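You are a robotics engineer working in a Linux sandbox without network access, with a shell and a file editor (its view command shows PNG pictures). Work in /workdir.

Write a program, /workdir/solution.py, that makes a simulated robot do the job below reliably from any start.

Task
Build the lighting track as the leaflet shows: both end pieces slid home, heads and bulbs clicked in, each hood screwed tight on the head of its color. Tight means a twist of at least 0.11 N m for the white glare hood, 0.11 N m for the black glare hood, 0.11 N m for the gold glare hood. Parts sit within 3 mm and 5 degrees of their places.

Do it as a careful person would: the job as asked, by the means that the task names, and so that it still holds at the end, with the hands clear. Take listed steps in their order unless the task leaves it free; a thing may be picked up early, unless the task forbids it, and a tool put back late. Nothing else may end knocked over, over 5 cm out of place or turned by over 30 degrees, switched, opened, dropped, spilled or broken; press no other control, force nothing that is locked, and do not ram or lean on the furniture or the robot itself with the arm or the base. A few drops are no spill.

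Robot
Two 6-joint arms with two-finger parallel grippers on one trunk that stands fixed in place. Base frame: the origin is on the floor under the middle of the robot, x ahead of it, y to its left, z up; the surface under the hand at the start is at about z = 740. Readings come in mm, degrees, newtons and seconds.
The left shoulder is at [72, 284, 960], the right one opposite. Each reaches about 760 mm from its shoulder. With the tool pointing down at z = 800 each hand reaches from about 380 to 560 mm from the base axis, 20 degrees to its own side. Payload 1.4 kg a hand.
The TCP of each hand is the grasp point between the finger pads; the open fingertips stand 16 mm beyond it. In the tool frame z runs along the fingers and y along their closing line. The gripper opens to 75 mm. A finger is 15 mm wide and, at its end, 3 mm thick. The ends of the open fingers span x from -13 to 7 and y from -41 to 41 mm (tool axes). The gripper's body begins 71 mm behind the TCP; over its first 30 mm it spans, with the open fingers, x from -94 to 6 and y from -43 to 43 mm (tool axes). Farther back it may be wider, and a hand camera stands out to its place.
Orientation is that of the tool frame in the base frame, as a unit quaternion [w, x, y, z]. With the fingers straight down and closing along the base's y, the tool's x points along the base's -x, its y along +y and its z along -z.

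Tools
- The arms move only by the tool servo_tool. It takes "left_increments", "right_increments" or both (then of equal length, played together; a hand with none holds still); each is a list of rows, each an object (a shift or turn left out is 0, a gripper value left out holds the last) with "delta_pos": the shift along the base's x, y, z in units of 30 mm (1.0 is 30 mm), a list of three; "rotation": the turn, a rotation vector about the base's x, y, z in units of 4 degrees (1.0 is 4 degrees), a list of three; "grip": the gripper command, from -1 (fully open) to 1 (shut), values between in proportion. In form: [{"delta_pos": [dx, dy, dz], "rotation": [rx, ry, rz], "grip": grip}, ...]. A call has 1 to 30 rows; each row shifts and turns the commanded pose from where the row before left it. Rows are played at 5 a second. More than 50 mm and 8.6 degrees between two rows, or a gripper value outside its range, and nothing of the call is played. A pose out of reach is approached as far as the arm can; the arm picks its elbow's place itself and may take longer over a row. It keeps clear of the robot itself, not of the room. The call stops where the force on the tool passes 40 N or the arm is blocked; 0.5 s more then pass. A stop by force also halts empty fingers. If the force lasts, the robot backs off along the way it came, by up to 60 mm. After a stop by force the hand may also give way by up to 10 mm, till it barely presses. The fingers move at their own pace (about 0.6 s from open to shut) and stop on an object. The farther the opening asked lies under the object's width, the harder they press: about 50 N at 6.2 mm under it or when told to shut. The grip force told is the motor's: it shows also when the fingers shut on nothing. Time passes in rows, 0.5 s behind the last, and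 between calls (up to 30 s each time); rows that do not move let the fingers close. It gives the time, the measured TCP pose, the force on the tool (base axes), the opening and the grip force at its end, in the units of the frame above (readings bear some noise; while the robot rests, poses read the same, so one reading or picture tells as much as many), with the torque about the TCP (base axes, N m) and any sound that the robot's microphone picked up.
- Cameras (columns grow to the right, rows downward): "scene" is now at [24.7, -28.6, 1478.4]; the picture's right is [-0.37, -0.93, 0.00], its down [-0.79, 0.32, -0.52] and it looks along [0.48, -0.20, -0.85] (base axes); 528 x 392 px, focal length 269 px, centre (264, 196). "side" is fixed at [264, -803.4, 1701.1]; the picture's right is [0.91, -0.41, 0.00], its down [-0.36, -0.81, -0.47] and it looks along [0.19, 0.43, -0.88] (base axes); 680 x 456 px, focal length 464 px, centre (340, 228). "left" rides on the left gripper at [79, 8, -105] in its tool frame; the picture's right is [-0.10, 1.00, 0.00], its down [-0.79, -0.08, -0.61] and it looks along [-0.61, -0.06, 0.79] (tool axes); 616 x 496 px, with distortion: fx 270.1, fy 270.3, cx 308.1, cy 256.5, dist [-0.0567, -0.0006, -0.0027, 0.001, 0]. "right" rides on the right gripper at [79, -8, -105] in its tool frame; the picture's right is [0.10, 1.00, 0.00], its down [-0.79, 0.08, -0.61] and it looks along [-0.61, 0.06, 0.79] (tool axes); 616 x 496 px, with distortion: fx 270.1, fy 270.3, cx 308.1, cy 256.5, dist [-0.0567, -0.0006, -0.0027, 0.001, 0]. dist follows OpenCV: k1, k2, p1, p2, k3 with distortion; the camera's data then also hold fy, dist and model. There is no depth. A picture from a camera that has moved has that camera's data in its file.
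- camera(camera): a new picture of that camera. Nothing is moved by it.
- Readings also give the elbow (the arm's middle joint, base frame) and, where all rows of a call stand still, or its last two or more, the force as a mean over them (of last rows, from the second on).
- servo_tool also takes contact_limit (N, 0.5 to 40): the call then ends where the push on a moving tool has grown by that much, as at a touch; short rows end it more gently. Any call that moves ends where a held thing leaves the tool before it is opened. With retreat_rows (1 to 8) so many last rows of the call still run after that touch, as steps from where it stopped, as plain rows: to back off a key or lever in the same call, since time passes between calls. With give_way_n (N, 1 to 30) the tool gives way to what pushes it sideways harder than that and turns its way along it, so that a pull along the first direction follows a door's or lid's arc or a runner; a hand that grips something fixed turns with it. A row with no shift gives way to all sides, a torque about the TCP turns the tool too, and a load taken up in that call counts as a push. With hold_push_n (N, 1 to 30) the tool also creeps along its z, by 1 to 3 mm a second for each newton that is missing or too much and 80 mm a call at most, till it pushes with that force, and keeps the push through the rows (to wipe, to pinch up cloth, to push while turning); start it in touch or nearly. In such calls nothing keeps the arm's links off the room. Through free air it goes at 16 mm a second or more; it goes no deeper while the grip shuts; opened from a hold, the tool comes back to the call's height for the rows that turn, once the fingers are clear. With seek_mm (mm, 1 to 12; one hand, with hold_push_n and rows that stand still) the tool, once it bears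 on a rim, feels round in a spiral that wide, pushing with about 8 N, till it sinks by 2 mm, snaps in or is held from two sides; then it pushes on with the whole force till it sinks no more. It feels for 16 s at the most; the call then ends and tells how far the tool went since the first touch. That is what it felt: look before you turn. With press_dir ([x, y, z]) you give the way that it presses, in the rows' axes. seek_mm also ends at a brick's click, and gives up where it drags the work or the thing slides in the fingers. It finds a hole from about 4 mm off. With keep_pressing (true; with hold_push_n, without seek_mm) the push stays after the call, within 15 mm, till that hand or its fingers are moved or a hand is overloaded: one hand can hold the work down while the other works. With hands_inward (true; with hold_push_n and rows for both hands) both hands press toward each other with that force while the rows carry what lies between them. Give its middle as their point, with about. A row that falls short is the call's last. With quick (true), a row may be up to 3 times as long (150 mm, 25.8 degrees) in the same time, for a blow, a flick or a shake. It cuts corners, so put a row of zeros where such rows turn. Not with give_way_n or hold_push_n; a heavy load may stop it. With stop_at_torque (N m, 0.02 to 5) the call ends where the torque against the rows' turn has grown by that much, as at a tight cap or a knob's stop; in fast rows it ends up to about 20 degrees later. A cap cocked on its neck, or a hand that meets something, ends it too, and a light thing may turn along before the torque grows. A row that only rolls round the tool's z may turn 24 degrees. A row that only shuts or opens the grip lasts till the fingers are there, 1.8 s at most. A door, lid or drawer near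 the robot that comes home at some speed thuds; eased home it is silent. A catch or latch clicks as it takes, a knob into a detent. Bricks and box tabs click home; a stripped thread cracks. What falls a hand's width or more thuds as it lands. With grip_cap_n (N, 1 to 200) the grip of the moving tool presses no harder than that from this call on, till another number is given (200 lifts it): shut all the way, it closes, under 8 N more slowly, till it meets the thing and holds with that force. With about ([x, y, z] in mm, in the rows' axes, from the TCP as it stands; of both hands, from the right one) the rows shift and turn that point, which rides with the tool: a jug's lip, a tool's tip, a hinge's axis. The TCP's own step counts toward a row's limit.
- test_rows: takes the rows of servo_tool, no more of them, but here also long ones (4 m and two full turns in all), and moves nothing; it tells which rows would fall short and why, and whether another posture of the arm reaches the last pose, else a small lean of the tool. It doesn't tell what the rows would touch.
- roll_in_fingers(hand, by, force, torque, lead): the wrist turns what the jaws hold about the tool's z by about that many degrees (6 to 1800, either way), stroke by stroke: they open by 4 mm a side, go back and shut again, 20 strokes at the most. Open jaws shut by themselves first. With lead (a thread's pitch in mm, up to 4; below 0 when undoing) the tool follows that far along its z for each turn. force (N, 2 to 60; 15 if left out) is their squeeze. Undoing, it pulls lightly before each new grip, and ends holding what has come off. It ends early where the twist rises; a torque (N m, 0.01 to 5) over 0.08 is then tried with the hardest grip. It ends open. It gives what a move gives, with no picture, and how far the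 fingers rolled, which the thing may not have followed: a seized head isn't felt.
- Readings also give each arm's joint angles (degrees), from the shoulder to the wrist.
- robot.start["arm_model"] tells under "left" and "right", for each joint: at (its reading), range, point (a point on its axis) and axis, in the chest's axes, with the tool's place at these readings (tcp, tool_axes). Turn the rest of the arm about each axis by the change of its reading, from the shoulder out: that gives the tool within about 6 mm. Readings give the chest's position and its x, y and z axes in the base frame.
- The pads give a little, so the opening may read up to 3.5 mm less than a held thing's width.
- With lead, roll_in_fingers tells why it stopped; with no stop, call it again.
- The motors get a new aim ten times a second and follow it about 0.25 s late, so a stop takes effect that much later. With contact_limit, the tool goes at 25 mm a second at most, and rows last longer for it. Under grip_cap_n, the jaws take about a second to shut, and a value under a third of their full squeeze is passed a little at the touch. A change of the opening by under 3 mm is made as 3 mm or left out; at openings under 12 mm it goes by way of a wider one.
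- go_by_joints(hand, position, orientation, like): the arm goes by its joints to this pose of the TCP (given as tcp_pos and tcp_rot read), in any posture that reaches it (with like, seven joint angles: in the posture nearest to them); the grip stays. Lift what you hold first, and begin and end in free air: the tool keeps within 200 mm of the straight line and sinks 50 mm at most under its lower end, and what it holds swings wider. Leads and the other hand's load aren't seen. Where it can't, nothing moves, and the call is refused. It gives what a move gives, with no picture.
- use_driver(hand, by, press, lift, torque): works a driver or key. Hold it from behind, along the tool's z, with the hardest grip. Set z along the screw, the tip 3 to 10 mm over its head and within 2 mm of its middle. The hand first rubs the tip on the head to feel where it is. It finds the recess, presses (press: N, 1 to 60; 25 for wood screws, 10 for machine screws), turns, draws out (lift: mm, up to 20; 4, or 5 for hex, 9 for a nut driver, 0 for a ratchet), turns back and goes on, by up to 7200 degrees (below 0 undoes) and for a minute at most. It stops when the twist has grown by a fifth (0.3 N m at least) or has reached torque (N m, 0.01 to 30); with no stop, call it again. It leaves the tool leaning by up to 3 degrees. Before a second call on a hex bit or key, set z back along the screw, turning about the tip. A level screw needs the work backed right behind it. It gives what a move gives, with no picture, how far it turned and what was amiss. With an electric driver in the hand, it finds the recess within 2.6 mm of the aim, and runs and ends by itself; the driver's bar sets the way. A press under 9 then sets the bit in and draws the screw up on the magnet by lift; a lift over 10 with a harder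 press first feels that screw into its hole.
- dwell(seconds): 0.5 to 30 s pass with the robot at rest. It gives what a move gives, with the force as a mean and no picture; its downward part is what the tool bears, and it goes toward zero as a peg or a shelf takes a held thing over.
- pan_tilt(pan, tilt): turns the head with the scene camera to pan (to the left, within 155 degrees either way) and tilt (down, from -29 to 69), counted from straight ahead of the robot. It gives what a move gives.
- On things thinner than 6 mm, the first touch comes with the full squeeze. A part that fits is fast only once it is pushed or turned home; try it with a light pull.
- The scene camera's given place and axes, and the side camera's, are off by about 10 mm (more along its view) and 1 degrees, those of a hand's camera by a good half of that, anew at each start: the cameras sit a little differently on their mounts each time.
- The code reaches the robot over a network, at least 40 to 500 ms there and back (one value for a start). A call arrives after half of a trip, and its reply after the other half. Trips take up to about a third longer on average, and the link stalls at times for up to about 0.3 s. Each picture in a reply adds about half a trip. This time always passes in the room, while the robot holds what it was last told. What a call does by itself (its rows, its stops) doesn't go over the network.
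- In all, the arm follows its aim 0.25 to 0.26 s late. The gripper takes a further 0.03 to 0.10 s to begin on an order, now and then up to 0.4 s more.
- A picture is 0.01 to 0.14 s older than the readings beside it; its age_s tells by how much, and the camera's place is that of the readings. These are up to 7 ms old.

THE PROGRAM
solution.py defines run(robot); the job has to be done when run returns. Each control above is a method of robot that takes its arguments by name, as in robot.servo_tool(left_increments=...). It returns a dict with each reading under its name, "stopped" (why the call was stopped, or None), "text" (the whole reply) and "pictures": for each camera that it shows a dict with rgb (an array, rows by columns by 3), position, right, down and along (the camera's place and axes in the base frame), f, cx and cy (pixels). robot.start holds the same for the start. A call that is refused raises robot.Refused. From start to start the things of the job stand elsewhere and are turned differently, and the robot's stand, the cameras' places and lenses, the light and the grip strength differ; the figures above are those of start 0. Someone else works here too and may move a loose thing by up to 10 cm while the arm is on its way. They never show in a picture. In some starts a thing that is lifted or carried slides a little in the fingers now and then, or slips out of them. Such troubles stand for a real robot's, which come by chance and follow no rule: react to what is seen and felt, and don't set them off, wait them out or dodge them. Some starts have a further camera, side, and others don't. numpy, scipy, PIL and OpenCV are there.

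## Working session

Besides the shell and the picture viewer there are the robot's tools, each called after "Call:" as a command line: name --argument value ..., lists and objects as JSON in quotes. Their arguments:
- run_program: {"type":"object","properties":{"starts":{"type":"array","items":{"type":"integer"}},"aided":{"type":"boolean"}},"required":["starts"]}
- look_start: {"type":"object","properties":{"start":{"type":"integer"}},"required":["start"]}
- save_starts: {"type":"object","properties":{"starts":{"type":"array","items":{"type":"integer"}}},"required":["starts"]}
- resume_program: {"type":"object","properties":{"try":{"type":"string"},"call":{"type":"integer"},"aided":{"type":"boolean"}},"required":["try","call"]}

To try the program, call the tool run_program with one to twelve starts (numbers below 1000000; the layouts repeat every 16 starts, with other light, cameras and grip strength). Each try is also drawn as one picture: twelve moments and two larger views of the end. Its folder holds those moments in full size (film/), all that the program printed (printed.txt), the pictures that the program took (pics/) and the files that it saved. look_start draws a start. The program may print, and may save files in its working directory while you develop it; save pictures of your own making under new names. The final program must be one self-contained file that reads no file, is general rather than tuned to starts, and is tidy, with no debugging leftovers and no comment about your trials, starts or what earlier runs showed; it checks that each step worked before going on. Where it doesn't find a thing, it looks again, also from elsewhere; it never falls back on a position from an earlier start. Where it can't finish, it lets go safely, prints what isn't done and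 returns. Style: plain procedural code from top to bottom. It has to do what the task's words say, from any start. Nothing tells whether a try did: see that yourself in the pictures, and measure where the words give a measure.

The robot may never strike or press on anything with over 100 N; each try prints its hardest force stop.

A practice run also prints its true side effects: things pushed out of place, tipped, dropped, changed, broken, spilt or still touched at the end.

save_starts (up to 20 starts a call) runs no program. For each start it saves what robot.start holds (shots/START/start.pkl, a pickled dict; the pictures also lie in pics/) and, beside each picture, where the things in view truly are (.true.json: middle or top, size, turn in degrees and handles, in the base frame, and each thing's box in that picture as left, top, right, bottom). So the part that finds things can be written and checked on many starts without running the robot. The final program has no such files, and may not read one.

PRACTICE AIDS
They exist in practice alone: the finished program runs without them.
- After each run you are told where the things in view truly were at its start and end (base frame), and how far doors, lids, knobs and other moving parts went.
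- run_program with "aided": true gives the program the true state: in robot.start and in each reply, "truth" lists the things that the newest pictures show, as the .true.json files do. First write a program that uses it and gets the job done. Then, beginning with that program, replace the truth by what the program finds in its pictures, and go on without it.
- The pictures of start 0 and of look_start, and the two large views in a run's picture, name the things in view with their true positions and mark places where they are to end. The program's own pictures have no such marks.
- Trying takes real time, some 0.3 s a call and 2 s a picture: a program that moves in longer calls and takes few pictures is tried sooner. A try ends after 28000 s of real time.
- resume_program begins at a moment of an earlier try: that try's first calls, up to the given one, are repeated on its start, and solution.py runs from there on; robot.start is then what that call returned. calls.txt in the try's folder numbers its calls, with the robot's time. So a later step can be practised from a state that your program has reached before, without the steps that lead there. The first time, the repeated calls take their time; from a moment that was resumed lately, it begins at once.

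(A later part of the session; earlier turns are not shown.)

Call:
run_program --starts '[72,68,71,60,61,62,63,64,65,66,69,73]' --aided true

```text
start 72: the program ran to its end; ended at 1265 s after 644 calls; force stops 0; side effects: none; picture: runs/033_start72/film.png
truly, at the start (base frame, mm): power feed middle [387.0, 462.0, 753.0], turned 83.0 degrees; end cap middle [745.0, -94.0, 753.0], turned -12.0 degrees; white track head middle [469.0, 198.0, 766.0], turned 40.0 degrees; black track head middle [465.0, 335.0, 766.0], turned -24.0 degrees; gold track head middle [546.0, 287.0, 777.0], turned 89.0 degrees; spot bulb middle [513.0, -185.0, 765.0], turned 167.0 degrees; spot bulb middle [507.0, 63.0, 765.0], turned -32.0 degrees; spot bulb middle [776.0, -358.0, 765.0], turned -143.0 degrees; white glare hood middle [457.0, -340.0, 763.0], turned 117.0 degrees; black glare hood middle [700.0, 57.0, 763.0], turned 5.0 degrees; gold glare hood middle [515.0, -478.0, 763.0], turned -146.0 degrees
truly, at the end (base frame, mm): power feed middle [561.0, 230.0, 765.0], turned -90.0 degrees; end cap middle [561.0, -173.0, 765.0], turned -90.0 degrees; white track head middle [561.0, 130.0, 806.0], turned 90.0 degrees; black track head middle [561.0, 21.0, 806.0], turned 90.0 degrees; gold track head middle [560.0, -89.0, 806.0], turned 90.0 degrees; spot bulb middle [561.0, 21.0, 844.0], turned -134.0 degrees; spot bulb middle [561.0, 130.0, 844.0], turned -78.0 degrees; spot bulb middle [776.0, -358.0, 765.0], turned -143.0 degrees; white glare hood middle [457.0, -340.0, 763.0], turned 117.0 degrees; black glare hood middle [367.0, 507.0, 763.0], turned 125.0 degrees; gold glare hood middle [515.0, -478.0, 763.0], turned -146.0 degrees
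[491] the bulb 3 is not where it was.
[501] the bulb 3 is not where it was.
[511] the bulb 3 is not where it was.
[521] the bulb 3 is not where it was.
[531] the bulb 3 is not where it was.
[542] the bulb 3 is not where it was.
[552] the bulb 3 is not where it was.
[562] the bulb 3 is not where it was.
[572] the bulb 3 is not where it was.
[582] the bulb 3 is not where it was.
[592] the bulb 3 is not where it was.
[602] the bulb 3 is not where it was.
[612] the bulb 3 is not where it was.
[622] the bulb 3 is not where it was.
[632] the bulb 3 is not where it was.
[642] the bulb 3 is not where it was.
[642] Giving up: the bulb 3 could not be fitted.
Not done: bulb 3, white hood, black hood, gold hood.
real 1936 s, cpu 150 s, 152 views

start 68: the program ran to its end; ended at 1698 s after 899 calls; force stops 0; side effects: none; picture: runs/033_start68/film.png
truly, at the start (base frame, mm): power feed middle [225.0, 49.0, 753.0], turned 122.0 degrees; end cap middle [242.0, -472.0, 753.0], turned -120.0 degrees; white track head middle [475.0, 325.0, 766.0], turned 100.0 degrees; black track head middle [403.0, 218.0, 766.0], turned 44.0 degrees; gold track head middle [487.0, -38.0, 769.0], turned 15.0 degrees; spot bulb middle [622.0, 49.0, 765.0], turned -131.0 degrees; spot bulb middle [315.0, -225.0, 765.0], turned 151.0 degrees; spot bulb middle [409.0, -507.0, 765.0], turned 38.0 degrees; white glare hood middle [610.0, -488.0, 763.0], turned 139.0 degrees; black glare hood middle [502.0, -537.0, 763.0], turned -104.0 degrees; gold glare hood middle [498.0, -450.0, 763.0], turned -10.0 degrees; bulb block middle [508.0, -265.0, 751.0], turned -90.0 degrees; head block middle [511.0, 140.0, 751.0], turned -90.0 degrees
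truly, at the end (base frame, mm): power feed middle [412.0, 80.0, 765.0], turned -90.0 degrees; end cap middle [412.0, -323.0, 765.0], turned -90.0 degrees; white track head middle [411.0, -19.0, 806.0], turned 89.0 degrees; black track head middle [411.0, -129.0, 806.0], turned 89.0 degrees; gold track head middle [411.0, -240.0, 806.0], turned 89.0 degrees; spot bulb middle [411.0, -19.0, 844.0], turned -102.0 degrees; spot bulb middle [411.0, -129.0, 844.0], turned 179.0 degrees; spot bulb middle [411.0, -240.0, 844.0], turned 69.0 degrees; white glare hood middle [411.0, -19.0, 865.0], turned -117.0 degrees; black glare hood middle [411.0, -129.0, 865.0], turned -51.0 degrees; gold glare hood middle [411.0, -240.0, 865.0], turned 65.0 degrees
[190] the end cap is not where it was.
The lighting track is built.
real 2714 s, cpu 128 s, 129 views

start 71: the program ran to its end; ended at 4506 s after 2638 calls; force stops 0; side effects: none; picture: runs/033_start71/film.png
truly, at the start (base frame, mm): power feed middle [286.0, 363.0, 753.0], turned -108.0 degrees; end cap middle [245.0, -81.0, 753.0], turned 90.0 degrees; white track head middle [534.0, 306.0, 772.0], turned 49.0 degrees; black track head middle [475.0, 451.0, 780.0], turned 158.0 degrees; gold track head middle [509.0, 658.0, 769.0], turned 173.0 degrees; spot bulb middle [553.0, -74.0, 765.0], turned 106.0 degrees; spot bulb middle [367.0, 287.0, 765.0], turned -61.0 degrees; spot bulb middle [304.0, 117.0, 765.0], turned -80.0 degrees; white glare hood middle [646.0, -75.0, 763.0], turned 69.0 degrees; black glare hood middle [634.0, -278.0, 763.0], turned -85.0 degrees; gold glare hood middle [545.0, -202.0, 763.0], turned 120.0 degrees; head block middle [561.0, 490.0, 751.0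], turned -90.0 degrees; bulb block middle [558.0, 85.0, 751.0], turned -90.0 degrees
truly, at the end (base frame, mm): power feed middle [459.0, 431.0, 765.0], turned -87.0 degrees; end cap middle [461.0, 27.0, 765.0], turned -90.0 degrees; white track head middle [461.0, 330.0, 806.0], turned 89.0 degrees; black track head middle [461.0, 219.0, 806.0], turned 90.0 degrees; gold track head middle [461.0, 110.0, 805.0], turned 91.0 degrees; spot bulb middle [461.0, 110.0, 845.0], turned 61.0 degrees; spot bulb middle [461.0, 330.0, 844.0], turned 109.0 degrees; spot bulb middle [461.0, 219.0, 844.0], turned -33.0 degrees; white glare hood middle [461.0, 330.0, 865.0], turned 178.0 degrees; black glare hood middle [262.0, 213.0, 763.0], turned -165.0 degrees; gold glare hood middle [545.0, -202.0, 763.0], turned 120.0 degrees
[584] the white hood does not go in.
[736] the black hood slipped out of the fingers.
[841] the black hood does not go in.
[976] the black hood does not go in.
[1092] the black hood does not go in.
[1194] the black hood does not go in.
[1326] the black hood does not go in.
[1480] the black hood does not go in.
[1609] the black hood does not go in.
[1734] the black hood does not go in.
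[1858] the black hood does not go in.
[1994] the black hood does not go in.
[2111] the black hood does not go in.
[2243] the black hood does not go in.
[2383] the black hood does not go in.
[2519] the black hood does not come down to its thread.
[2625] the black hood does not go in.
[2625] Giving up: the black hood could not be fitted.
Not done: black hood, gold hood.
real 7454 s, cpu 301 s, 368 views

start 60: the program ran to its end; ended at 190 s after 64 calls; force stops 0; side effects: none; picture: runs/033_start60/film.png
truly, at the start (base frame, mm): power feed middle [227.0, 446.0, 753.0], turned -47.0 degrees; end cap middle [292.0, -231.0, 753.0], turned -80.0 degrees; white track head middle [438.0, 550.0, 766.0], turned 123.0 degrees; black track head middle [348.0, 363.0, 768.0], turned -17.0 degrees; gold track head middle [331.0, 217.0, 767.0], turned -44.0 degrees; spot bulb middle [579.0, 118.0, 765.0], turned 83.0 degrees; spot bulb middle [585.0, 370.0, 765.0], turned -108.0 degrees; spot bulb middle [554.0, -175.0, 765.0], turned 54.0 degrees; white glare hood middle [652.0, -179.0, 763.0], turned -4.0 degrees; black glare hood middle [600.0, -35.0, 763.0], turned 14.0 degrees; gold glare hood middle [381.0, -246.0, 763.0], turned 177.0 degrees; head block middle [498.0, 365.0, 751.0], turned -88.0 degrees; bulb block middle [508.0, 35.0, 751.0], turned -90.0 degrees
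truly, at the end (base frame, mm): power feed middle [181.0, 358.0, 753.0], turned -48.0 degrees; end cap middle [292.0, -231.0, 753.0], turned -80.0 degrees; white track head middle [438.0, 550.0, 766.0], turned 123.0 degrees; black track head middle [310.0, 609.0, 770.0], turned 98.0 degrees; gold track head middle [331.0, 217.0, 767.0], turned -44.0 degrees; spot bulb middle [579.0, 118.0, 765.0], turned 83.0 degrees; spot bulb middle [585.0, 370.0, 765.0], turned -108.0 degrees; spot bulb middle [554.0, -175.0, 765.0], turned 54.0 degrees; white glare hood middle [652.0, -179.0, 763.0], turned -4.0 degrees; black glare hood middle [600.0, -35.0, 763.0], turned 14.0 degrees; gold glare hood middle [381.0, -246.0, 763.0], turned 177.0 degrees
[51] the black head slipped out of the fingers.
[54] the power feed is not where it was.
[62] no way to take the power feed to its place.
[62] no way to take the power feed to its place.
[62] no way to take the power feed to its place.
[62] no way to take the power feed to its place.
[62] no way to take the power feed to its place.
[62] no way to take the power feed to its place.
[62] no way to take the power feed to its place.
[62] no way to take the power feed to its place.
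[62] no way to take the power feed to its place.
[62] no way to take the power feed to its place.
[62] no way to take the power feed to its place.
[62] no way to take the power feed to its place.
[62] no way to take the power feed to its place.
[62] no way to take the power feed to its place.
[62] Giving up: the power feed could not be fitted.
Not done: power feed, end cap, white head, black head, gold head, bulb 1, bulb 2, bulb 3, white hood, black hood, gold hood.
real 381 s, cpu 97 s, 21 views

start 61: the program ran to its end; ended at 1686 s after 867 calls; force stops 0; side effects: none; picture: runs/033_start61/film.png
truly, at the start (base frame, mm): power feed middle [463.0, 522.0, 753.0], turned -53.0 degrees; end cap middle [260.0, -162.0, 753.0], turned -37.0 degrees; white track head middle [539.0, 116.0, 771.0], turned 34.0 degrees; black track head middle [644.0, 222.0, 766.0], turned 20.0 degrees; gold track head middle [468.0, 423.0, 766.0], turned -158.0 degrees; spot bulb middle [330.0, 242.0, 765.0], turned 68.0 degrees; spot bulb middle [645.0, -23.0, 765.0], turned -57.0 degrees; spot bulb middle [642.0, -118.0, 765.0], turned 152.0 degrees; white glare hood middle [714.0, -255.0, 763.0], turned 26.0 degrees; black glare hood middle [509.0, -504.0, 763.0], turned 38.0 degrees; gold glare hood middle [308.0, -419.0, 763.0], turned -117.0 degrees; head block middle [561.0, 290.0, 751.0], turned -90.0 degrees
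truly, at the end (base frame, mm): power feed middle [461.0, 230.0, 765.0], turned -90.0 degrees; end cap middle [462.0, -173.0, 765.0], turned -89.0 degrees; white track head middle [461.0, 130.0, 806.0], turned 89.0 degrees; black track head middle [461.0, 20.0, 806.0], turned 89.0 degrees; gold track head middle [461.0, -89.0, 806.0], turned 89.0 degrees; spot bulb middle [461.0, 131.0, 844.0], turned 82.0 degrees; spot bulb middle [461.0, 20.0, 844.0], turned -133.0 degrees; spot bulb middle [461.0, -90.0, 844.0], turned 76.0 degrees; white glare hood middle [461.0, 131.0, 865.0], turned 86.0 degrees; black glare hood middle [461.0, 20.0, 865.0], turned 81.0 degrees; gold glare hood middle [461.0, -90.0, 865.0], turned -33.0 degrees
[355] the bulb 2 does not click in.
The lighting track is built.
real 2692 s, cpu 119 s, 116 views

start 62: the program ran to its end; ended at 1612 s after 820 calls; force stops 0; side effects: none; picture: runs/033_start62/film.png
truly, at the start (base frame, mm): power feed middle [567.0, 193.0, 753.0], turned -101.0 degrees; end cap middle [306.0, -30.0, 753.0], turned 45.0 degrees; white track head middle [542.0, 626.0, 766.0], turned -88.0 degrees; black track head middle [309.0, 444.0, 766.0], turned 39.0 degrees; gold track head middle [564.0, 488.0, 766.0], turned 2.0 degrees; spot bulb middle [303.0, 167.0, 765.0], turned 84.0 degrees; spot bulb middle [385.0, -247.0, 765.0], turned 59.0 degrees; spot bulb middle [596.0, 35.0, 765.0], turned -146.0 degrees; white glare hood middle [594.0, -90.0, 763.0], turned -153.0 degrees; black glare hood middle [537.0, -219.0, 763.0], turned 159.0 degrees; gold glare hood middle [374.0, -366.0, 763.0], turned -116.0 degrees; bulb block middle [508.0, -15.0, 751.0], turned -90.0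 degrees; head block middle [493.0, 436.0, 751.0], turned -87.0 degrees
truly, at the end (base frame, mm): power feed middle [411.0, 330.0, 765.0], turned -90.0 degrees; end cap middle [411.0, -73.0, 765.0], turned -90.0 degrees; white track head middle [411.0, 230.0, 806.0], turned 89.0 degrees; black track head middle [411.0, 121.0, 806.0], turned 89.0 degrees; gold track head middle [411.0, 10.0, 806.0], turned 89.0 degrees; spot bulb middle [412.0, 230.0, 844.0], turned -66.0 degrees; spot bulb middle [412.0, 10.0, 844.0], turned -4.0 degrees; spot bulb middle [412.0, 121.0, 844.0], turned -102.0 degrees; white glare hood middle [412.0, 230.0, 865.0], turned -49.0 degrees; black glare hood middle [412.0, 120.0, 865.0], turned -52.0 degrees; gold glare hood middle [412.0, 10.0, 865.0], turned 77.0 degrees; head block middle [493.0, 436.0, 751.0], turned -87.0 degrees
The lighting track is built.
real 2681 s, cpu 105 s, 101 views

start 63: the program ran to its end; ended at 1662 s after 852 calls; force stops 0; side effects: none; picture: runs/033_start63/film.png
truly, at the start (base frame, mm): power feed middle [247.0, 411.0, 753.0], turned 98.0 degrees; end cap middle [612.0, -63.0, 753.0], turned -4.0 degrees; white track head middle [524.0, 593.0, 770.0], turned -159.0 degrees; black track head middle [363.0, 440.0, 766.0], turned -79.0 degrees; gold track head middle [652.0, 278.0, 766.0], turned -74.0 degrees; spot bulb middle [576.0, 377.0, 765.0], turned 161.0 degrees; spot bulb middle [327.0, 302.0, 765.0], turned -77.0 degrees; spot bulb middle [511.0, 101.0, 765.0], turned -84.0 degrees; white glare hood middle [659.0, 95.0, 763.0], turned 72.0 degrees; black glare hood middle [560.0, -149.0, 763.0], turned -12.0 degrees; gold glare hood middle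 [273.0, 162.0, 763.0], turned -93.0 degrees; bulb block middle [558.0, 185.0, 751.0], turned -90.0 degrees
truly, at the end (base frame, mm): power feed middle [461.0, 530.0, 765.0], turned -90.0 degrees; end cap middle [460.0, 127.0, 765.0], turned -90.0 degrees; white track head middle [462.0, 430.0, 806.0], turned 89.0 degrees; black track head middle [461.0, 321.0, 806.0], turned 89.0 degrees; gold track head middle [461.0, 210.0, 806.0], turned 89.0 degrees; spot bulb middle [462.0, 430.0, 844.0], turned 115.0 degrees; spot bulb middle [461.0, 321.0, 844.0], turned -168.0 degrees; spot bulb middle [462.0, 210.0, 844.0], turned 6.0 degrees; white glare hood middle [463.0, 430.0, 865.0], turned -168.0 degrees; black glare hood middle [461.0, 321.0, 865.0], turned 91.0 degrees; gold glare hood middle [462.0, 210.0, 865.0], turned -79.0 degrees
The lighting track is built.
real 2626 s, cpu 123 s, 115 views

start 64: the program ran to its end; ended at 1708 s after 914 calls; force stops 0; side effects: none; picture: runs/033_start64/film.png
truly, at the start (base frame, mm): power feed middle [280.0, -79.0, 753.0], turned 136.0 degrees; end cap middle [605.0, -658.0, 753.0], turned 122.0 degrees; white track head middle [379.0, -250.0, 766.0], turned -128.0 degrees; black track head middle [663.0, -86.0, 766.0], turned -49.0 degrees; gold track head middle [554.0, 172.0, 769.0], turned 137.0 degrees; spot bulb middle [569.0, -255.0, 765.0], turned 7.0 degrees; spot bulb middle [699.0, -238.0, 765.0], turned 111.0 degrees; spot bulb middle [324.0, -575.0, 765.0], turned 64.0 degrees; white glare hood middle [511.0, -670.0, 763.0], turned -12.0 degrees; black glare hood middle [666.0, -425.0, 763.0], turned -151.0 degrees; gold glare hood middle [284.0, -682.0,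 763.0], turned -23.0 degrees; head block middle [554.0, -10.0, 751.0], turned -93.0 degrees
truly, at the end (base frame, mm): power feed middle [461.0, -70.0, 765.0], turned -90.0 degrees; end cap middle [461.0, -473.0, 765.0], turned -90.0 degrees; white track head middle [461.0, -169.0, 806.0], turned 89.0 degrees; black track head middle [461.0, -280.0, 806.0], turned 89.0 degrees; gold track head middle [461.0, -390.0, 806.0], turned 89.0 degrees; spot bulb middle [461.0, -280.0, 844.0], turned 21.0 degrees; spot bulb middle [461.0, -169.0, 844.0], turned -161.0 degrees; spot bulb middle [462.0, -390.0, 844.0], turned 153.0 degrees; white glare hood middle [461.0, -168.0, 866.0], turned 134.0 degrees; black glare hood middle [461.0, -280.0, 865.0], turned -61.0 degrees; gold glare hood middle [462.0, -390.0, 865.0], turned 11.0 degrees
The lighting track is built.
real 2851 s, cpu 122 s, 117 views

start 65: the program ran to its end; ended at 1990 s after 942 calls; force stops 0; side effects: none; picture: runs/033_start65/film.png
truly, at the start (base frame, mm): power feed middle [322.0, -56.0, 753.0], turned -88.0 degrees; end cap middle [418.0, -24.0, 753.0], turned 97.0 degrees; white track head middle [408.0, 287.0, 766.0], turned -125.0 degrees; black track head middle [660.0, 369.0, 769.0], turned 97.0 degrees; gold track head middle [555.0, 242.0, 766.0], turned 166.0 degrees; spot bulb middle [726.0, -80.0, 765.0], turned -12.0 degrees; spot bulb middle [662.0, -202.0, 765.0], turned -144.0 degrees; spot bulb middle [611.0, -23.0, 765.0], turned 30.0 degrees; white glare hood middle [562.0, -448.0, 763.0], turned 1.0 degrees; black glare hood middle [596.0, -563.0, 763.0], turned -160.0 degrees; gold glare hood middle [440.0, -460.0, 763.0], turned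 -157.0 degrees; bulb block middle [608.0, -215.0, 751.0], turned -90.0 degrees
truly, at the end (base frame, mm): power feed middle [511.0, 130.0, 765.0], turned -90.0 degrees; end cap middle [510.0, -273.0, 765.0], turned -90.0 degrees; white track head middle [511.0, 30.0, 806.0], turned 89.0 degrees; black track head middle [511.0, -80.0, 806.0], turned 89.0 degrees; gold track head middle [511.0, -190.0, 806.0], turned 89.0 degrees; spot bulb middle [510.0, -80.0, 844.0], turned -74.0 degrees; spot bulb middle [510.0, -190.0, 844.0], turned 155.0 degrees; spot bulb middle [511.0, 30.0, 844.0], turned 28.0 degrees; white glare hood middle [511.0, 30.0, 865.0], turned 34.0 degrees; black glare hood middle [510.0, -80.0, 865.0], turned -37.0 degrees; gold glare hood middle [510.0, -190.0, 865.0], turned -52.0 degrees
[188] the black head slipped out of the fingers.
[410] the bulb 2 does not click in.
The lighting track is built.
real 3045 s, cpu 122 s, 118 views

start 66: the program ran to its end; ended at 1890 s after 818 calls; force stops 0; side effects: none; picture: runs/033_start66/film.png
truly, at the start (base frame, mm): power feed middle [372.0, 340.0, 753.0], turned 170.0 degrees; end cap middle [367.0, -222.0, 753.0], turned -163.0 degrees; white track head middle [382.0, 169.0, 768.0], turned 85.0 degrees; black track head middle [523.0, 0.0, 768.0], turned 1.0 degrees; gold track head middle [600.0, 290.0, 776.0], turned 61.0 degrees; spot bulb middle [687.0, -246.0, 759.0], turned -99.0 degrees; spot bulb middle [590.0, -529.0, 765.0], turned -11.0 degrees; spot bulb middle [291.0, -215.0, 765.0], turned 10.0 degrees; white glare hood middle [664.0, -380.0, 763.0], turned -88.0 degrees; black glare hood middle [539.0, -429.0, 763.0], turned -97.0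 degrees; gold glare hood middle [329.0, -574.0, 763.0], turned -130.0 degrees; head block middle [561.0, 190.0, 751.0], turned -90.0 degrees
truly, at the end (base frame, mm): power feed middle [461.0, 130.0, 765.0], turned -90.0 degrees; end cap middle [461.0, -273.0, 765.0], turned -90.0 degrees; white track head middle [461.0, 30.0, 806.0], turned 89.0 degrees; black track head middle [461.0, -80.0, 805.0], turned 89.0 degrees; gold track head middle [461.0, -190.0, 806.0], turned 89.0 degrees; spot bulb middle [461.0, -80.0, 844.0], turned -11.0 degrees; spot bulb middle [461.0, -190.0, 844.0], turned 80.0 degrees; spot bulb middle [462.0, 30.0, 844.0], turned -51.0 degrees; white glare hood middle [462.0, 30.0, 865.0], turned 31.0 degrees; black glare hood middle [461.0, -80.0, 865.0], turned 96.0 degrees; gold glare hood middle [461.0, -190.0, 865.0], turned 18.0 degrees
[703] the gold hood is not where it was.
The lighting track is built.
real 3002 s, cpu 133 s, 115 views

start 69: the program ran to its end; ended at 1705 s after 899 calls; force stops 0; side effects: none; picture: runs/033_start69/film.png
truly, at the start (base frame, mm): power feed middle [364.0, 546.0, 753.0], turned 119.0 degrees; end cap middle [362.0, -202.0, 753.0], turned -61.0 degrees; white track head middle [334.0, 260.0, 768.0], turned 98.0 degrees; black track head middle [385.0, 404.0, 778.0], turned 180.0 degrees; gold track head middle [641.0, 473.0, 766.0], turned -6.0 degrees; spot bulb middle [517.0, 228.0, 765.0], turned 152.0 degrees; spot bulb middle [612.0, 195.0, 765.0], turned -147.0 degrees; spot bulb middle [292.0, -285.0, 765.0], turned 59.0 degrees; white glare hood middle [490.0, -291.0, 763.0], turned 36.0 degrees; black glare hood middle [625.0, -159.0, 763.0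], turned 124.0 degrees; gold glare hood middle [267.0, 120.0, 763.0], turned -51.0 degrees; head block middle [574.0, 453.0, 751.0], turned -89.0 degrees; bulb block middle [508.0, 35.0, 751.0], turned -90.0 degrees
truly, at the end (base frame, mm): power feed middle [411.0, 380.0, 765.0], turned -90.0 degrees; end cap middle [412.0, -23.0, 765.0], turned -89.0 degrees; white track head middle [411.0, 280.0, 806.0], turned 89.0 degrees; black track head middle [411.0, 170.0, 806.0], turned 89.0 degrees; gold track head middle [411.0, 60.0, 806.0], turned 89.0 degrees; spot bulb middle [411.0, 279.0, 844.0], turned 106.0 degrees; spot bulb middle [411.0, 170.0, 844.0], turned -72.0 degrees; spot bulb middle [410.0, 60.0, 844.0], turned 14.0 degrees; white glare hood middle [411.0, 279.0, 865.0], turned 6.0 degrees; black glare hood middle [411.0, 170.0, 865.0], turned 153.0 degrees; gold glare hood middle [410.0, 61.0, 865.0], turned 69.0 degrees
[94] the power feed is not fast in its place.
The lighting track is built.
real 2646 s, cpu 129 s, 114 views

start 73: the program ran to its end; ended at 1798 s after 843 calls; force stops 0; side effects: none; picture: runs/033_start73/film.png
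truly, at the start (base frame, mm): power feed middle [499.0, 796.0, 753.0], turned -18.0 degrees; end cap middle [510.0, 41.0, 753.0], turned -141.0 degrees; white track head middle [525.0, 424.0, 766.0], turned -112.0 degrees; black track head middle [613.0, 592.0, 766.0], turned -36.0 degrees; gold track head middle [310.0, 738.0, 766.0], turned -86.0 degrees; spot bulb middle [300.0, 515.0, 765.0], turned 57.0 degrees; spot bulb middle [256.0, 268.0, 765.0], turned -22.0 degrees; spot bulb middle [594.0, 331.0, 765.0], turned -109.0 degrees; white glare hood middle [606.0, 184.0, 763.0], turned -58.0 degrees; black glare hood middle [238.0, 166.0, 763.0], turned -36.0 degrees; gold glare hood middle [534.0, -130.0, 763.0], turned 76.0 degrees; bulb block middle [508.0, 235.0, 751.0], turned -90.0 degrees; head block middle [522.0, 607.0, 751.0], turned -87.0 degrees
truly, at the end (base frame, mm): power feed middle [411.0, 580.0, 765.0], turned -90.0 degrees; end cap middle [411.0, 177.0, 765.0], turned -90.0 degrees; white track head middle [411.0, 480.0, 806.0], turned 89.0 degrees; black track head middle [411.0, 370.0, 806.0], turned 89.0 degrees; gold track head middle [411.0, 260.0, 806.0], turned 89.0 degrees; spot bulb middle [411.0, 480.0, 844.0], turned -5.0 degrees; spot bulb middle [410.0, 260.0, 844.0], turned -24.0 degrees; spot bulb middle [411.0, 370.0, 844.0], turned -66.0 degrees; white glare hood middle [411.0, 480.0, 865.0], turned 60.0 degrees; black glare hood middle [411.0, 370.0, 865.0], turned 68.0 degrees; gold glare hood middle [410.0, 260.0, 865.0], turned -175.0 degrees
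[334] the bulb 1 is not where it was.
The lighting track is built.
real 2914 s, cpu 123 s, 112 views
```

```bash
cd /workdir && cat src/s09_handling.py src/s11_job.py
```

```text
# ---------------------------------------------------------------- handling

def lose(thing):
    thing.update(last=place(thing['T']), T=None, fitted=False)


def close_fit(view, thing, T, stiffness, others, reach=14):
    """Fits one thing to a close view, from about the pose T."""
    maps = loose_evidence(view, others)
    starts = [T, match(view, maps, thing['model'], T[None], reach, detail=70)[0][0]]
    fit = max((fit_edges(view, thing['model'], start, T, stiffness, others, (7, 5, 4, 3, 2)) for start in starts), key=lambda f: f['support'])
    total, telling, _ = agreement(view, maps, thing['model'], fit['T'])
    fit['purity'] = total / max(telling, 50)
    return fit


def inspect(hand, thing):
    """Looks at a lying part from close by and corrects its pose."""
    view, T, others = look(hand), thing['T'], known_things(thing)
    flat = np.allclose(levelled(thing, shift(0, 0, 1) @ T), T, atol=0.2)
    stiffness = spring(4, 4, 0.5, 0.1, 0.1, 5) if flat else spring(4, 4, 2, 3, 3, 4)
    fit = close_fit(view, thing, T, stiffness, others)
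    if thing['kind'] in TWO_FACED and not entered(thing) and (abs(T[2, 2]) > 0.9 or thing['kind'] == 'hood'):
        turned_over = close_fit(view, thing, fit['T'] @ rx(180), stiffness, others)
        note('flip', fit['support'], turned_over['support'], T[2, 2])
        if turned_over['support'] > fit['support'] + 0.05 + 0.13 * T[2, 2]:
            fit = turned_over
    if fit['support'] < 0.6 and not entered(thing):
        starts = nudged(T, RANDOM.normal(0, 8, (16, 6)) * [0, 0, 0, 1, 1, 1])
        wider = max((close_fit(view, thing, start, spring(6, 6, 4, 8, 8, 8), others, 24) for start in starts), key=lambda f: f['support'])
        if wider['support'] > max(fit['support'] + 0.12, 0.6):
            fit = {**wider, 'T': levelled(thing, wider['T'])}
    note('inspect', thing['name'], fit['support'], fit['purity'], between(T, fit['T']))
    if fit['support'] < (0.4 if fit['purity'] > 0.4 or entered(thing) else 0.6):
        lose(thing)
        raise Setback(f'the {thing["name"]} is not where it was')
    return fit['T']


def squared(hand, hold):
    """The hold nearest to the given one that the pads allow."""
    kind, middle = ARM[hand]['load']['kind'], ARM[hand]['pinch']
    yaw = np.degrees(np.arctan2(-hold[1, 0], hold[1, 1]))
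    flat_sided = kind in END_PIECES or kind == 'head' and middle[2] < -14
    endwise = kind == 'head' and abs(hold[1, 2]) > 0.8
    pinch = offset(middle) @ (rx(90 * np.sign(hold[1, 2])) if endwise else rz(90 * round(yaw / 90) if flat_sided else yaw))
    frame = hold @ pinch
    return offset(place(frame) * [1, 0, 1]) @ ry(np.degrees(np.arctan2(frame[0, 2], frame[2, 2]))) @ inverse(pinch)


def measure_hold(hand, view):
    """Measures how the part sits between the fingers, where it may have slid, pivoted or spun. Gives the fit's support."""
    arm = ARM[hand]
    thing, tool, hold = arm['load'], view['tool'], squared(hand, arm['hold'])
    axes = np.kron(np.eye(2), tool[:3, :3])
    stiffness = axes @ spring(3, 0.5, 3, 0.4, 5, 0.4) @ axes.T
    thing['T'] = tool @ hold
    covers = [dict(model=gripper_model(view['width']), T=tool)] + [thing['base']] * bool(entered(thing))
    bare = {**view, 'clear': view['inside']}

    def best_fits(holds, reaches):
        starts = [tool @ squared(hand, start) for start in holds]
        fits = [fit_edges(bare, thing['model'], T, T, stiffness, covers, reaches) for T in starts]
        changes = between(tool @ hold, np.array([fit['T'] for fit in fits]))
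        marks = [fit['closeness'] for fit in fits] - 0.003 * length(changes[:, :3]) - 0.003 * length(changes[:, 3:])
        return [fits[i] for i in np.argsort(-marks)[:3]]

    def best_slide(x, z, pivot):
        rough = best_fits(shift(x, 0, PAD + z) @ ry(pivot) @ shift(0, 0, -PAD) @ hold, (8, 5, 3))
        spins = rz(np.arange(-12, 13, 3) if thing['kind'] == 'head' else [0])
        return best_fits(np.concatenate([inverse(tool) @ fit['T'] @ spins for fit in rough]), (4, 3, 2.5, 2, 2))[0]

    fit = best_slide(*grid((0, -5, 5), (0, -4, 4, 9), (0, -8, 8, -16, 16, -25, 25)))
    if fit['support'] < 0.55:
        wider = best_slide(*grid(np.arange(-18, 19, 6), np.arange(-6, 25, 6), np.arange(-40, 41, 10)))
        fit = wider if wider['support'] > fit['support'] + 0.15 else fit
    if thing['kind'] in END_PIECES:   # they are too small to show a slight pivot
        kept = fit_edges(bare, thing['model'], tool @ hold, tool @ hold, spring(3, 3, 3, 0.1, 0.1, 0.1), covers)
        fit = kept if kept['closeness'] > fit['closeness'] - 0.08 else fit
    thing['T'], arm['hold'] = fit['T'], inverse(tool) @ fit['T']
    return fit['support']


def reach_for(thing, leg):
    """Brings the fingers to a part, looking at it twice on the way."""
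    hand = leg['hand']
    set_grip(hand, leg['opening'])
    travel(hand, joints_for(hand, hover(thing['T'] @ leg['grasp'])))
    for short in (0.45, 0):
        thing['T'] = inspect(hand, thing)
        tool = thing['T'] @ leg['grasp']
        possible = stance_costs(hand, tool[None], leg['opening'], obstacles_for(hand, thing), need=-3)[0] < np.inf
        if not (possible or entered(thing)) or length(between(tool_of(hand), tool)[3:]) > 45:
            raise Setback(f'the {thing["name"]} cannot be taken as planned')
        move_straight(hand, nudged(tool, short * between(tool, hover(tool))), 9)
    settle(hand, tool, 1.5)
    if length(place(tool_of(hand)) - place(tool)) > 2.5:
        hang_at(hand, tool, 2.5)
    note('reach', between(tool, tool_of(hand)))
    if length(place(tool_of(hand)) - place(tool)) > 4:
        raise Setback(f'the fingers do not get to the {thing["name"]}')


def drag(thing, leg):
    """Draws a part over the table by bearing on it with the shut fingertips."""
    reach_for(thing, leg)
    hand, step = leg['hand'], leg['step']
    start = shift(0, 0, -TOUCH - 1) @ thing['T'] @ leg['grasp']
    bear(hand, start, [0, 0, -4])
    bear_along(hand, offset(np.linspace(0, 1, int(length(step) / 3))[:, None] * step) @ start, [0, 0, -4] + 2 * unit(step))
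    note('drag', step, place(loaded_tool(hand)) - place(start))
    thing.update(T=offset((place(loaded_tool(hand)) - place(start)) * [1, 1, 0]) @ thing['T'], shunned=0.0)
    relax(hand)
    back_off(hand)
    thing['T'] = levelled(thing, inspect(hand, thing))


def take_hold(thing, leg):
    """Closes the fingers on a part."""
    reach_for(thing, leg)
    hand = leg['hand']
    hold = inverse(tool_of(hand)) @ thing['T']
    set_grip(hand, 0)
    if not -7 < width_of(hand) - leg['width'] < 4:
        set_grip(hand, leg['opening'])
        back_off(hand)
        raise Setback(f'the fingers missed the {thing["name"]}')
    ARM[hand].update(load=thing, pinch=apply(leg['grasp'], [0, 0, PAD]), span=width_of(hand))
    ARM[hand]['hold'] = squared(hand, hold)


def back_off(hand):
    """Draws the hand straight away from the work, as far as the arm allows."""
    tool = tool_of(hand)
    for share in (1, 0.6, 0.3):
        for step in (place(hover(tool)) - place(tool), -HOVER * tool[:3, 2], [0, 0, HOVER]):
            T = offset(share * np.array(step)) @ tool
            if joint_margin(joints_for(hand, T)) > 1.5:
                return move_straight(hand, T, 10)


def check_hold(hand):
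    """Looks at the held part to see how it sits in the fingers. Gives the view."""
    view = look(hand)
    support = measure_hold(hand, view)
    note('hold', support)
    if support < 0.4:
        raise Setback(f'the {ARM[hand]["load"]["name"]} sits badly in the fingers')
    return view


def local_shift(view, thing):
    """How far off a part's place appears in a close view, going by what carries it; as a pose to put before its home."""
    origin = place(home_of(thing))
    carriers = [t for t in known_things(thing) if t['kind'] == 'track' or t['fitted'] and length((place(t['T']) - origin)[:2]) < 15]
    seen = [visible_edges(view, t['model'], t['T'], known_things(t)) for t in carriers]
    points, normals = (np.vstack([edges[key] for edges in seen]) for key in ('X', 'normal'))
    near, stiffness, fits = length(points - origin) < 170, spring(2.5, 2.5, 2, 0.3, 0.3, 0.3), []
    for step in np.stack(grid(*[(0, -2.5, 2.5)] * 3, 0, 0, 0), -1):
        for reach in (5, 3, 2, 2):
            X = apply(nudged(offset(origin), step), points[near] - origin)
            pixels, depth = project(view, X)
            H, b, hits = edge_equations(view, dict(X=X, pixels=pixels, depth=depth, normal=normals[near]), reach, origin)
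            step = step + np.linalg.solve(H + stiffness, b - stiffness @ step)
        fits.append((hits[2] - 0.3 * step[:3] @ step[:3], step))
    return nudged(offset(origin), max(fits, key=lambda fit: fit[0])[1]) @ offset(-origin)


def aim(hand, home):
    """Looks at the held part and its place together. Gives the tool's pose that puts the part home."""
    return local_shift(check_hold(hand), ARM[hand]['load']) @ home @ inverse(ARM[hand]['hold'])


def line_up(hand, thing):
    """Brings the held part before its place. Gives its home pose and the tool's pose that puts it there."""
    way, homes = way_in(thing), home_of(thing) @ grasps(thing)['alike']
    tools = homes @ inverse(ARM[hand]['hold'])
    costs = stance_costs(hand, tools, opening_for(width_of(hand)), obstacles_for(hand, thing), way, need=-1)
    costs += fitting_costs(hand, thing, tools)
    costs = with_strokes(costs) if thing['kind'] == 'hood' else costs
    if costs.min() == np.inf:
        raise Setback(f'the {thing["name"]} cannot be fitted as it is held')
    home = homes[costs.argmin()]
    travel(hand, joints_for(hand, offset(way[1]) @ home @ inverse(ARM[hand]['hold'])))
    tool = aim(hand, home)
    for _ in range(4):
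        move_straight(hand, offset(way[0]) @ tool, 8)
        settle(hand, offset(way[0]) @ tool)
        tool = aim(hand, home)
        miss = between(offset(way[0]) @ tool, tool_of(hand))
        if length(miss[:3]) < 2 and length(miss[3:]) < 1.5:
            break
    return home, tool


def let_go(hand):
    """Opens the fingers and backs the hand off."""
    arm = ARM[hand]
    if arm['load']:
        arm['load']['T'] = tool_of(hand) @ arm['hold']
    arm.update(load=None, hold=None)
    set_grip(hand, opening_for(width_of(hand)))
    back_off(hand)


def put_down(hand, planned=None):
    """Sets the held part down in the planned pose or, failing that, on any free place."""
    thing = ARM[hand]['load']
    rests = free_places(thing, RESTS[thing['kind']][:STEADY_RESTS[thing['kind']]])
    rests = (np.concatenate([rests] if planned is None else [planned[None], rests])[:, None] @ grasps(thing)['alike']).reshape(-1, 4, 4)
    tools = rests @ inverse(ARM[hand]['hold'])
    costs = stance_costs(hand, tools, opening_for(width_of(hand)), obstacles_for(hand, thing), need=-1)
    costs += length(place(tools) - place(tool_of(hand))) / 300
    if planned is not None:
        costs += 10 * (length(place(rests) - place(planned)) > 1) + angle_between(rests[:, :3, 2], planned[:3, 2]) / 20
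    elif thing['kind'] in ROUND:
        costs += angle_between(rests[:, :3, 2], UP) / 30
    if costs.min() == np.inf:
        raise Setback(f'there is no place for the {thing["name"]}')
    rest = rests[costs.argmin()]
    travel(hand, joints_for(hand, hover(rest @ inverse(ARM[hand]['hold']))))
    measure_hold(hand, look(hand))
    tool = rest @ inverse(ARM[hand]['hold'])
    move_straight(hand, shift(0, 0, 6) @ tool, 12)
    move_straight(hand, tool, 3)
    let_go(hand)
    thing.update(T=levelled(thing, thing['T']), shunned=0.0, lain=thing['lain'] + [rest])
    thing['T'] = levelled(thing, inspect(hand, thing))


# ---------------------------------------------------------------- the job

def survey(robot):
    """Calibrates both arms and finds every thing on the table."""
    begin(robot)
    views = [view for hand in HANDS for view in calibrate(hand)]
    find_leaflet(views)
    search(views)
    bulbs = [t for t in THINGS.values() if t['kind'] == 'bulb' and t['T'] is not None]
    for bulb, T in zip(bulbs, sorted((t['T'] for t in bulbs), key=lambda T: -T[1, 3])):
        bulb['T'] = T


def shun(thing, leg):
    """Makes grasps like the one that has just failed less welcome."""
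    table = grasps(thing)
    alike = length(between(leg['grasp'], table['alike'][:, None] @ table['poses'])[..., 3:]) < 25
    thing['shunned'] = thing['shunned'] + 3 * alike * (np.array(HANDS) == leg['hand'])[:, None, None]


def free_hands():
    """Gets the hands empty and away from the work, after a step that went wrong."""
    for hand in HANDS:
        thing = ARM[hand]['load']
        if thing:
            thing['T'] = tool_of(hand) @ ARM[hand]['hold']
        if thing and not caught(thing):
            relax(hand)
            back_off(hand)
            measure_hold(hand, look(hand))
            put_down(hand)
        elif thing or arm_room(hand, joints_of(hand)[None])[0, 0] < 15:
            relax(hand)
            let_go(hand)


def find_again(thing):
    """Looks for a part that has got lost: first at its place, if it was near that, and then all over the table."""
    if 'last' in thing and length((thing['last'] - place(home_of(thing)))[:2]) < 40:
        for view in look_further(place(home_of(thing))[None], np.ones(1), 0):
            thing['T'] = home_of(thing)
            sits_home(view, thing, 0.6)
    if thing['T'] is None:
        search([])
    if thing['T'] is None:
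        raise Setback(f'the {thing["name"]} is not to be seen')


def advance(thing):
    """Does the next thing that brings the part nearer to being fitted."""
    free_hands()
    if thing['T'] is None:
        find_again(thing)
    part, leg = next_leg(thing)
    note('leg', part['name'], leg['hand'], leg['cost'], 'drag' if 'step' in leg else leg['rest'] is not None, leg['opening'], angle_between((part['T'] @ leg['grasp'])[:3, 2], [0, 0, -1]))
    if 'step' in leg:
        return drag(part, leg)
    try:
        take_hold(part, leg)
        if leg['rest'] is None:
            fit(leg['hand'], part)
        else:
            back_off(leg['hand'])
            check_hold(leg['hand'])
            put_down(leg['hand'], leg['rest'])
    except Setback:
        shun(part, leg)
        raise


def install(thing):
    for _ in range(16):
        try:
            advance(thing)
        except TROUBLES as setback:
            print(f'Trying again: {setback}.')
        if thing['fitted']:
            return
    raise Setback(f'the {thing["name"]} could not be fitted')


def clear_hands():
    for step in [free_hands] + [lambda hand=hand: park(hand) for hand in HANDS]:
        try:
            step()
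        except TROUBLES as setback:
            print(f'While clearing the hands: {setback}.')


def run(robot):
    try:
        survey(robot)
        for name in STEPS:
            install(THINGS[name])
    except TROUBLES as setback:
        print(f'Giving up: {setback}.')
    clear_hands()
    undone = [name for name in STEPS if not THINGS[name]['fitted']]
    print('Not done: ' + ', '.join(undone) + '.' if undone else 'The lighting track is built.')
```

```bash
cd /workdir && cat src/s10_fitting.py
```

```text
# ---------------------------------------------------------------- fitting
# Here tool is always the pose of the tool that puts the held part home.

ON_BOARD = np.array([0, 0, -5.0])   # keeps an end piece down while it slides
SLIDES = [(0, 2), (0, 1.2), (1.8, 2.2), (-1.8, 2.2), (0, 3), (3.2, 2), (-3.2, 2)]   # aside, dip of the nose
TAPS = [(0, 0, 0), (0, 0, 0), (1.2, 0, 0), (-1.2, 0, 0), (0, 1.3, 0), (0, -1.3, 0), (0, 0, 4), (0, 0, -4)]   # along, across, turned
TIGHT = 0.27     # the twist (N m) that a hood is given: the 0.11 asked for, and a margin for the reading
THREAD = 1100.0  # a hood goes on by about this angle


def way_left(hand, tool):
    """Where the tool stands, counted from the given pose."""
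    return between(tool, loaded_tool(hand))[:3]


def relax(hand):
    """Stops bearing on the work, so that the hand does not spring when it opens."""
    bear(hand, shift(0, 0, -0.5) @ loaded_tool(hand), NO_FORCE)


def sliding_stance(thing, tool, short, aside=0.0, dip=2.0):
    """The tool's pose with an end piece on the board, so far short of home; its nose dips to clear the track's lip."""
    ahead = forward(thing)
    across = np.cross(UP, ahead)
    mouth = apply(THINGS['track']['T'], [0, -np.sign(ahead[1]) * TRACK_HALF, BOARD_TOP])
    return offset(aside * across - short * ahead - UP) @ turned_about(mouth, across * dip * min(1, short / 8)) @ tool


def slide(hand, thing, tool, forces, least, *manner):
    """Pushes an end piece along the board with each of the forces, steering as it goes. Gives how far short of home it is then."""
    ahead, trim = forward(thing), np.zeros(6)
    for force in forces:
        stance = sliding_stance(thing, tool, max(-way_left(hand, tool) @ ahead - 6, least), *manner)
        bear(hand, nudged(stance, trim), ON_BOARD + force * ahead)
        miss = between(stance, loaded_tool(hand)) * np.r_[abs(np.cross(UP, ahead)), 1, 1, 1]
        trim = np.clip(trim - 0.5 * miss, -3, 3) * bool(manner)
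        note('slide', force, between(tool, loaded_tool(hand)))
    return -way_left(hand, tool) @ ahead


def enter_track(hand, thing, home, tool):
    """Sets an end piece on the board and slides its tongue into the track. Gives the tool's pose, aimed anew if need be."""
    for manner in SLIDES:
        aimed = hang_at(hand, shift(0, 0, 3.5) @ sliding_stance(thing, tool, 19, *manner))
        bear(hand, shift(0, 0, -4.5) @ aimed, NO_FORCE)
        note('land', manner, between(tool, loaded_tool(hand)))
        if slide(hand, thing, tool, (2, 3, 4, 5, 7), 6, *manner) < RIM[thing['kind']] - 3.5:
            return tool
        bear(hand, shift(0, 0, 2) @ sliding_stance(thing, tool, 22), NO_FORCE)
        move_straight(hand, offset(way_in(thing)[0]) @ tool, 5)
        tool = aim(hand, home)
    raise Setback(f'the {thing["name"]} does not enter the track')


def enter_from_above(hand, thing, home, tool):
    """Sets the part down lightly at one spot after another until it sinks in. Gives the tool's pose, aimed anew if need be."""
    rim = RIM[thing['kind']]
    for x, y, yaw in TAPS:
        aimed = hang_at(hand, home @ shift(x, y, rim + 1.5) @ rz(yaw) @ inverse(home) @ tool)
        bear(hand, shift(0, 0, -3.5) @ aimed, NO_FORCE)
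        bear(hand, shift(0, 0, -5) @ aimed, [0, 0, -5])
        note('tap', way_left(hand, tool))
        if thing['kind'] == 'head' and rim - 3 < way_left(hand, tool)[2] < rim - 0.8:   # its tongue is a tight fit
            bear(hand, shift(0, 0, -7) @ aimed, [0, 0, -9])
            note('tap2', way_left(hand, tool))
        if way_left(hand, tool)[2] < rim - (2.5 if thing['kind'] == 'head' else 3.2):
            return tool
        bear(hand, shift(0, 0, 8) @ aimed, NO_FORCE)
        tool = aim(hand, home)
    raise Setback(f'the {thing["name"]} does not go in')


def press_down(hand, tool, most):
    """Presses the held part down, harder as long as it resists, up to the most force. Tells whether it clicked."""
    trim, force, height = np.zeros(6), 3, way_left(hand, tool)[2]
    while force <= most and 'snap' not in ARM[hand]['heard']:
        bear(hand, shift(0, 0, max(height - 3, -1)) @ nudged(tool, trim), [0, 0, -force])
        miss = between(tool, loaded_tool(hand))
        note('press', force, miss, ARM[hand]['heard'])
        if length(miss[:2]) > 6 or miss[2] < -6:
            break
        force += 0 if height - miss[2] > 2 else 3
        trim, height = np.clip(trim - 0.5 * miss * [1, 1, 0, 1, 1, 1], -4, 4), miss[2]
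    return 'snap' in ARM[hand]['heard']


def holds_fast(hand):
    """Tries the held part with a light pull."""
    relax(hand)
    start = tool_of(hand)
    bear(hand, shift(0, 0, 4) @ start, [0, 0, 3])
    return way_left(hand, start)[2] < 2.5


def stroke_range(hand, thing, stance):
    """The angles about a hood's axis between which the hand can turn it, keeping clear of the joints' limits if it may."""
    angles = np.arange(-150, 151, 5.0)
    tools = stance(angles)
    margin, spare = joint_margin(joints_for(hand, tools)), room(tools, hand_points(hand, OPEN), obstacles_for(hand, thing))
    for least, enough in ((11, 70), (6, 25)):
        blocked = angles[(margin < least) | (spare < 4)]
        low, high = max([*blocked[blocked < 0], -155]) + 5, min([*blocked[blocked > 0], 155]) - 5
        if high - low >= enough:
            low = max(low, min(-75, high - 150))
            return low, min(high, low + 150)
    raise Setback(f'there is no room to turn the {thing["name"]}')


def screw(hand, thing, tool):
    """Turns a hood on stroke by stroke, in small steps toward the end. Tells whether it got tight."""
    arm = ARM[hand]
    axis = place(tool @ arm['hold'])
    sweep = length((place(arm_frames(hand, joints_of(hand))[3]) - axis)[:2])
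    pace = np.clip(np.degrees(8 / sweep), 2, 7)

    def stance(angle):
        return shift(0, 0, 2.5) @ turned_about(axis, np.multiply.outer(angle, UP)) @ tool

    def arc(start, end):
        swing = abs(np.diff(joints_for(hand, stance(np.linspace(start, end, 9)))[:, :5], axis=0)).max() * 8
        return stance(np.linspace(start, end, int(max(abs(end - start) / pace, swing / 4.5)) + 2))

    low, high = stroke_range(hand, thing, stance)
    thing['T'] = tool_of(hand) @ arm['hold']
    arm.update(load=None, hold=None)
    angle, twists, most = 0.0, [0.1, 0.1], thing['turned'] + THREAD + 400
    while thing['turned'] < most:
        if angle <= low or 'pop' in arm['heard']:
            relax(hand)
            if 'pop' in arm['heard']:   # the head has come loose
                arm['heard'] = ''
                press_down(hand, shift(0, 0, -2.5) @ stance(angle), 30)
                relax(hand)
            set_grip(hand, OPEN)
            play(hand, joints_for(hand, arc(angle, high)[1:]))
            settle(hand, stance(high), 1.5)
            set_grip(hand, 0)
            angle = high
        if not 52 < width_of(hand) < 62:
            raise Setback(f'the {thing["name"]} is not between the fingers')
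        idle = np.median(twists[:25])
        near_end = thing['turned'] > THREAD - 120
        step = 2.5 if max(twists[-2:]) > idle + 0.1 or near_end and len(twists) < 5 else 8 if near_end else 40
        end = max(angle - step, low)
        twists.append(bear_along(hand, arc(angle, end), [0, 0, -4])[hand + '_ft_torque'][2])
        thing['turned'], angle = thing['turned'] + angle - end, end
        note('twist', thing['turned'], twists[-1], between(stance(angle), tool_of(hand)))
        if twists[-1] > idle + TIGHT:
            bear(hand, shift(0, 0, -2.5) @ stance(angle + 2.5), [0, 0, -10])
            return True
    return False


def fit(hand, thing):
    """Takes the held part home, lets go and looks whether it sits as it should."""
    kind, resumed = thing['kind'], entered(thing)
    if resumed:
        home = nearest_home(thing)
        tool = aim(hand, home)
    else:
        back_off(hand)
        check_hold(hand)
        home, tool = line_up(hand, thing)
        thing['turned'] = 0.0
    ARM[hand]['heard'] = ''
    if not resumed:
        mark(thing, 'lined', hand=hand, home=home, tool=tool)
        tool = (enter_track if kind in END_PIECES else enter_from_above)(hand, thing, home, tool)
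    if kind in END_PIECES:
        fast = slide(hand, thing, tool, (10, 14, 18, 22, 10, 3), 0) < 7
        aside = way_left(hand, tool) * abs(np.cross(UP, forward(thing)))
        slide(hand, thing, offset(aside) @ tool, (3,), 0)   # so that the hand does not spring sideways when it opens
    elif kind == 'hood':
        press_down(hand, tool, 21 if thing['turned'] else 6)
        if way_left(hand, tool)[2] > 10:
            raise Setback(f'the {thing["name"]} does not come down to its thread')
        if not resumed and angle_between(tool[:3, 2], np.negative(UP)) > 22:
            return take_anew(hand, thing)
        fast = screw(hand, thing, tool)
    else:
        fast = press_down(hand, tool, 30) or holds_fast(hand)
        if not fast and not resumed:
            raise Setback(f'the {thing["name"]} does not click in')
    if kind not in END_PIECES:
        relax(hand)
    let_go(hand)
    if not (sits_home(look(hand), thing) and fast):
        raise Setback(f'the {thing["name"]} is not fast in its place')
    thing.update(T=home_of(thing), fitted=True)


def take_anew(hand, thing):
    """Leaves a hood standing on its thread, so that it can be taken again with the hand more upright."""
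    relax(hand)
    let_go(hand)
    thing.update(T=shift(0, 0, 4.5) @ home_of(thing), shunned=0.0)


def sits_home(view, thing, least=0.4):
    """Corrects the pose of a part at its place from a close view. Tells whether it is home."""
    home, seen, back = nearest_home(thing), local_shift(view, thing), -forward(thing)
    starts = [seen @ offset(short * back) @ home for short in np.arange(0, RIM[thing['kind']], 3)]
    fits = [fit_edges(view, thing['model'], T, T, spring(3, 3, 3, 3, 3, 3), known_things(thing), (5, 4, 3, 2, 2)) for T in starts]
    best = max(fits, key=lambda fit: fit['support'] - 0.004 * length(between(starts[0], fit['T'])[:3]))
    miss = between(starts[0], best['T'])
    note('seat', best['support'], best['count'], miss)
    if best['support'] < least:
        lose(thing)
        return False
    thing['T'] = inverse(seen) @ best['T']
    return miss[:3] @ back < 1.8 and length(miss[:3]) < 3 and length(miss[3:]) < 4.5 and abs(miss[5]) < 3
```

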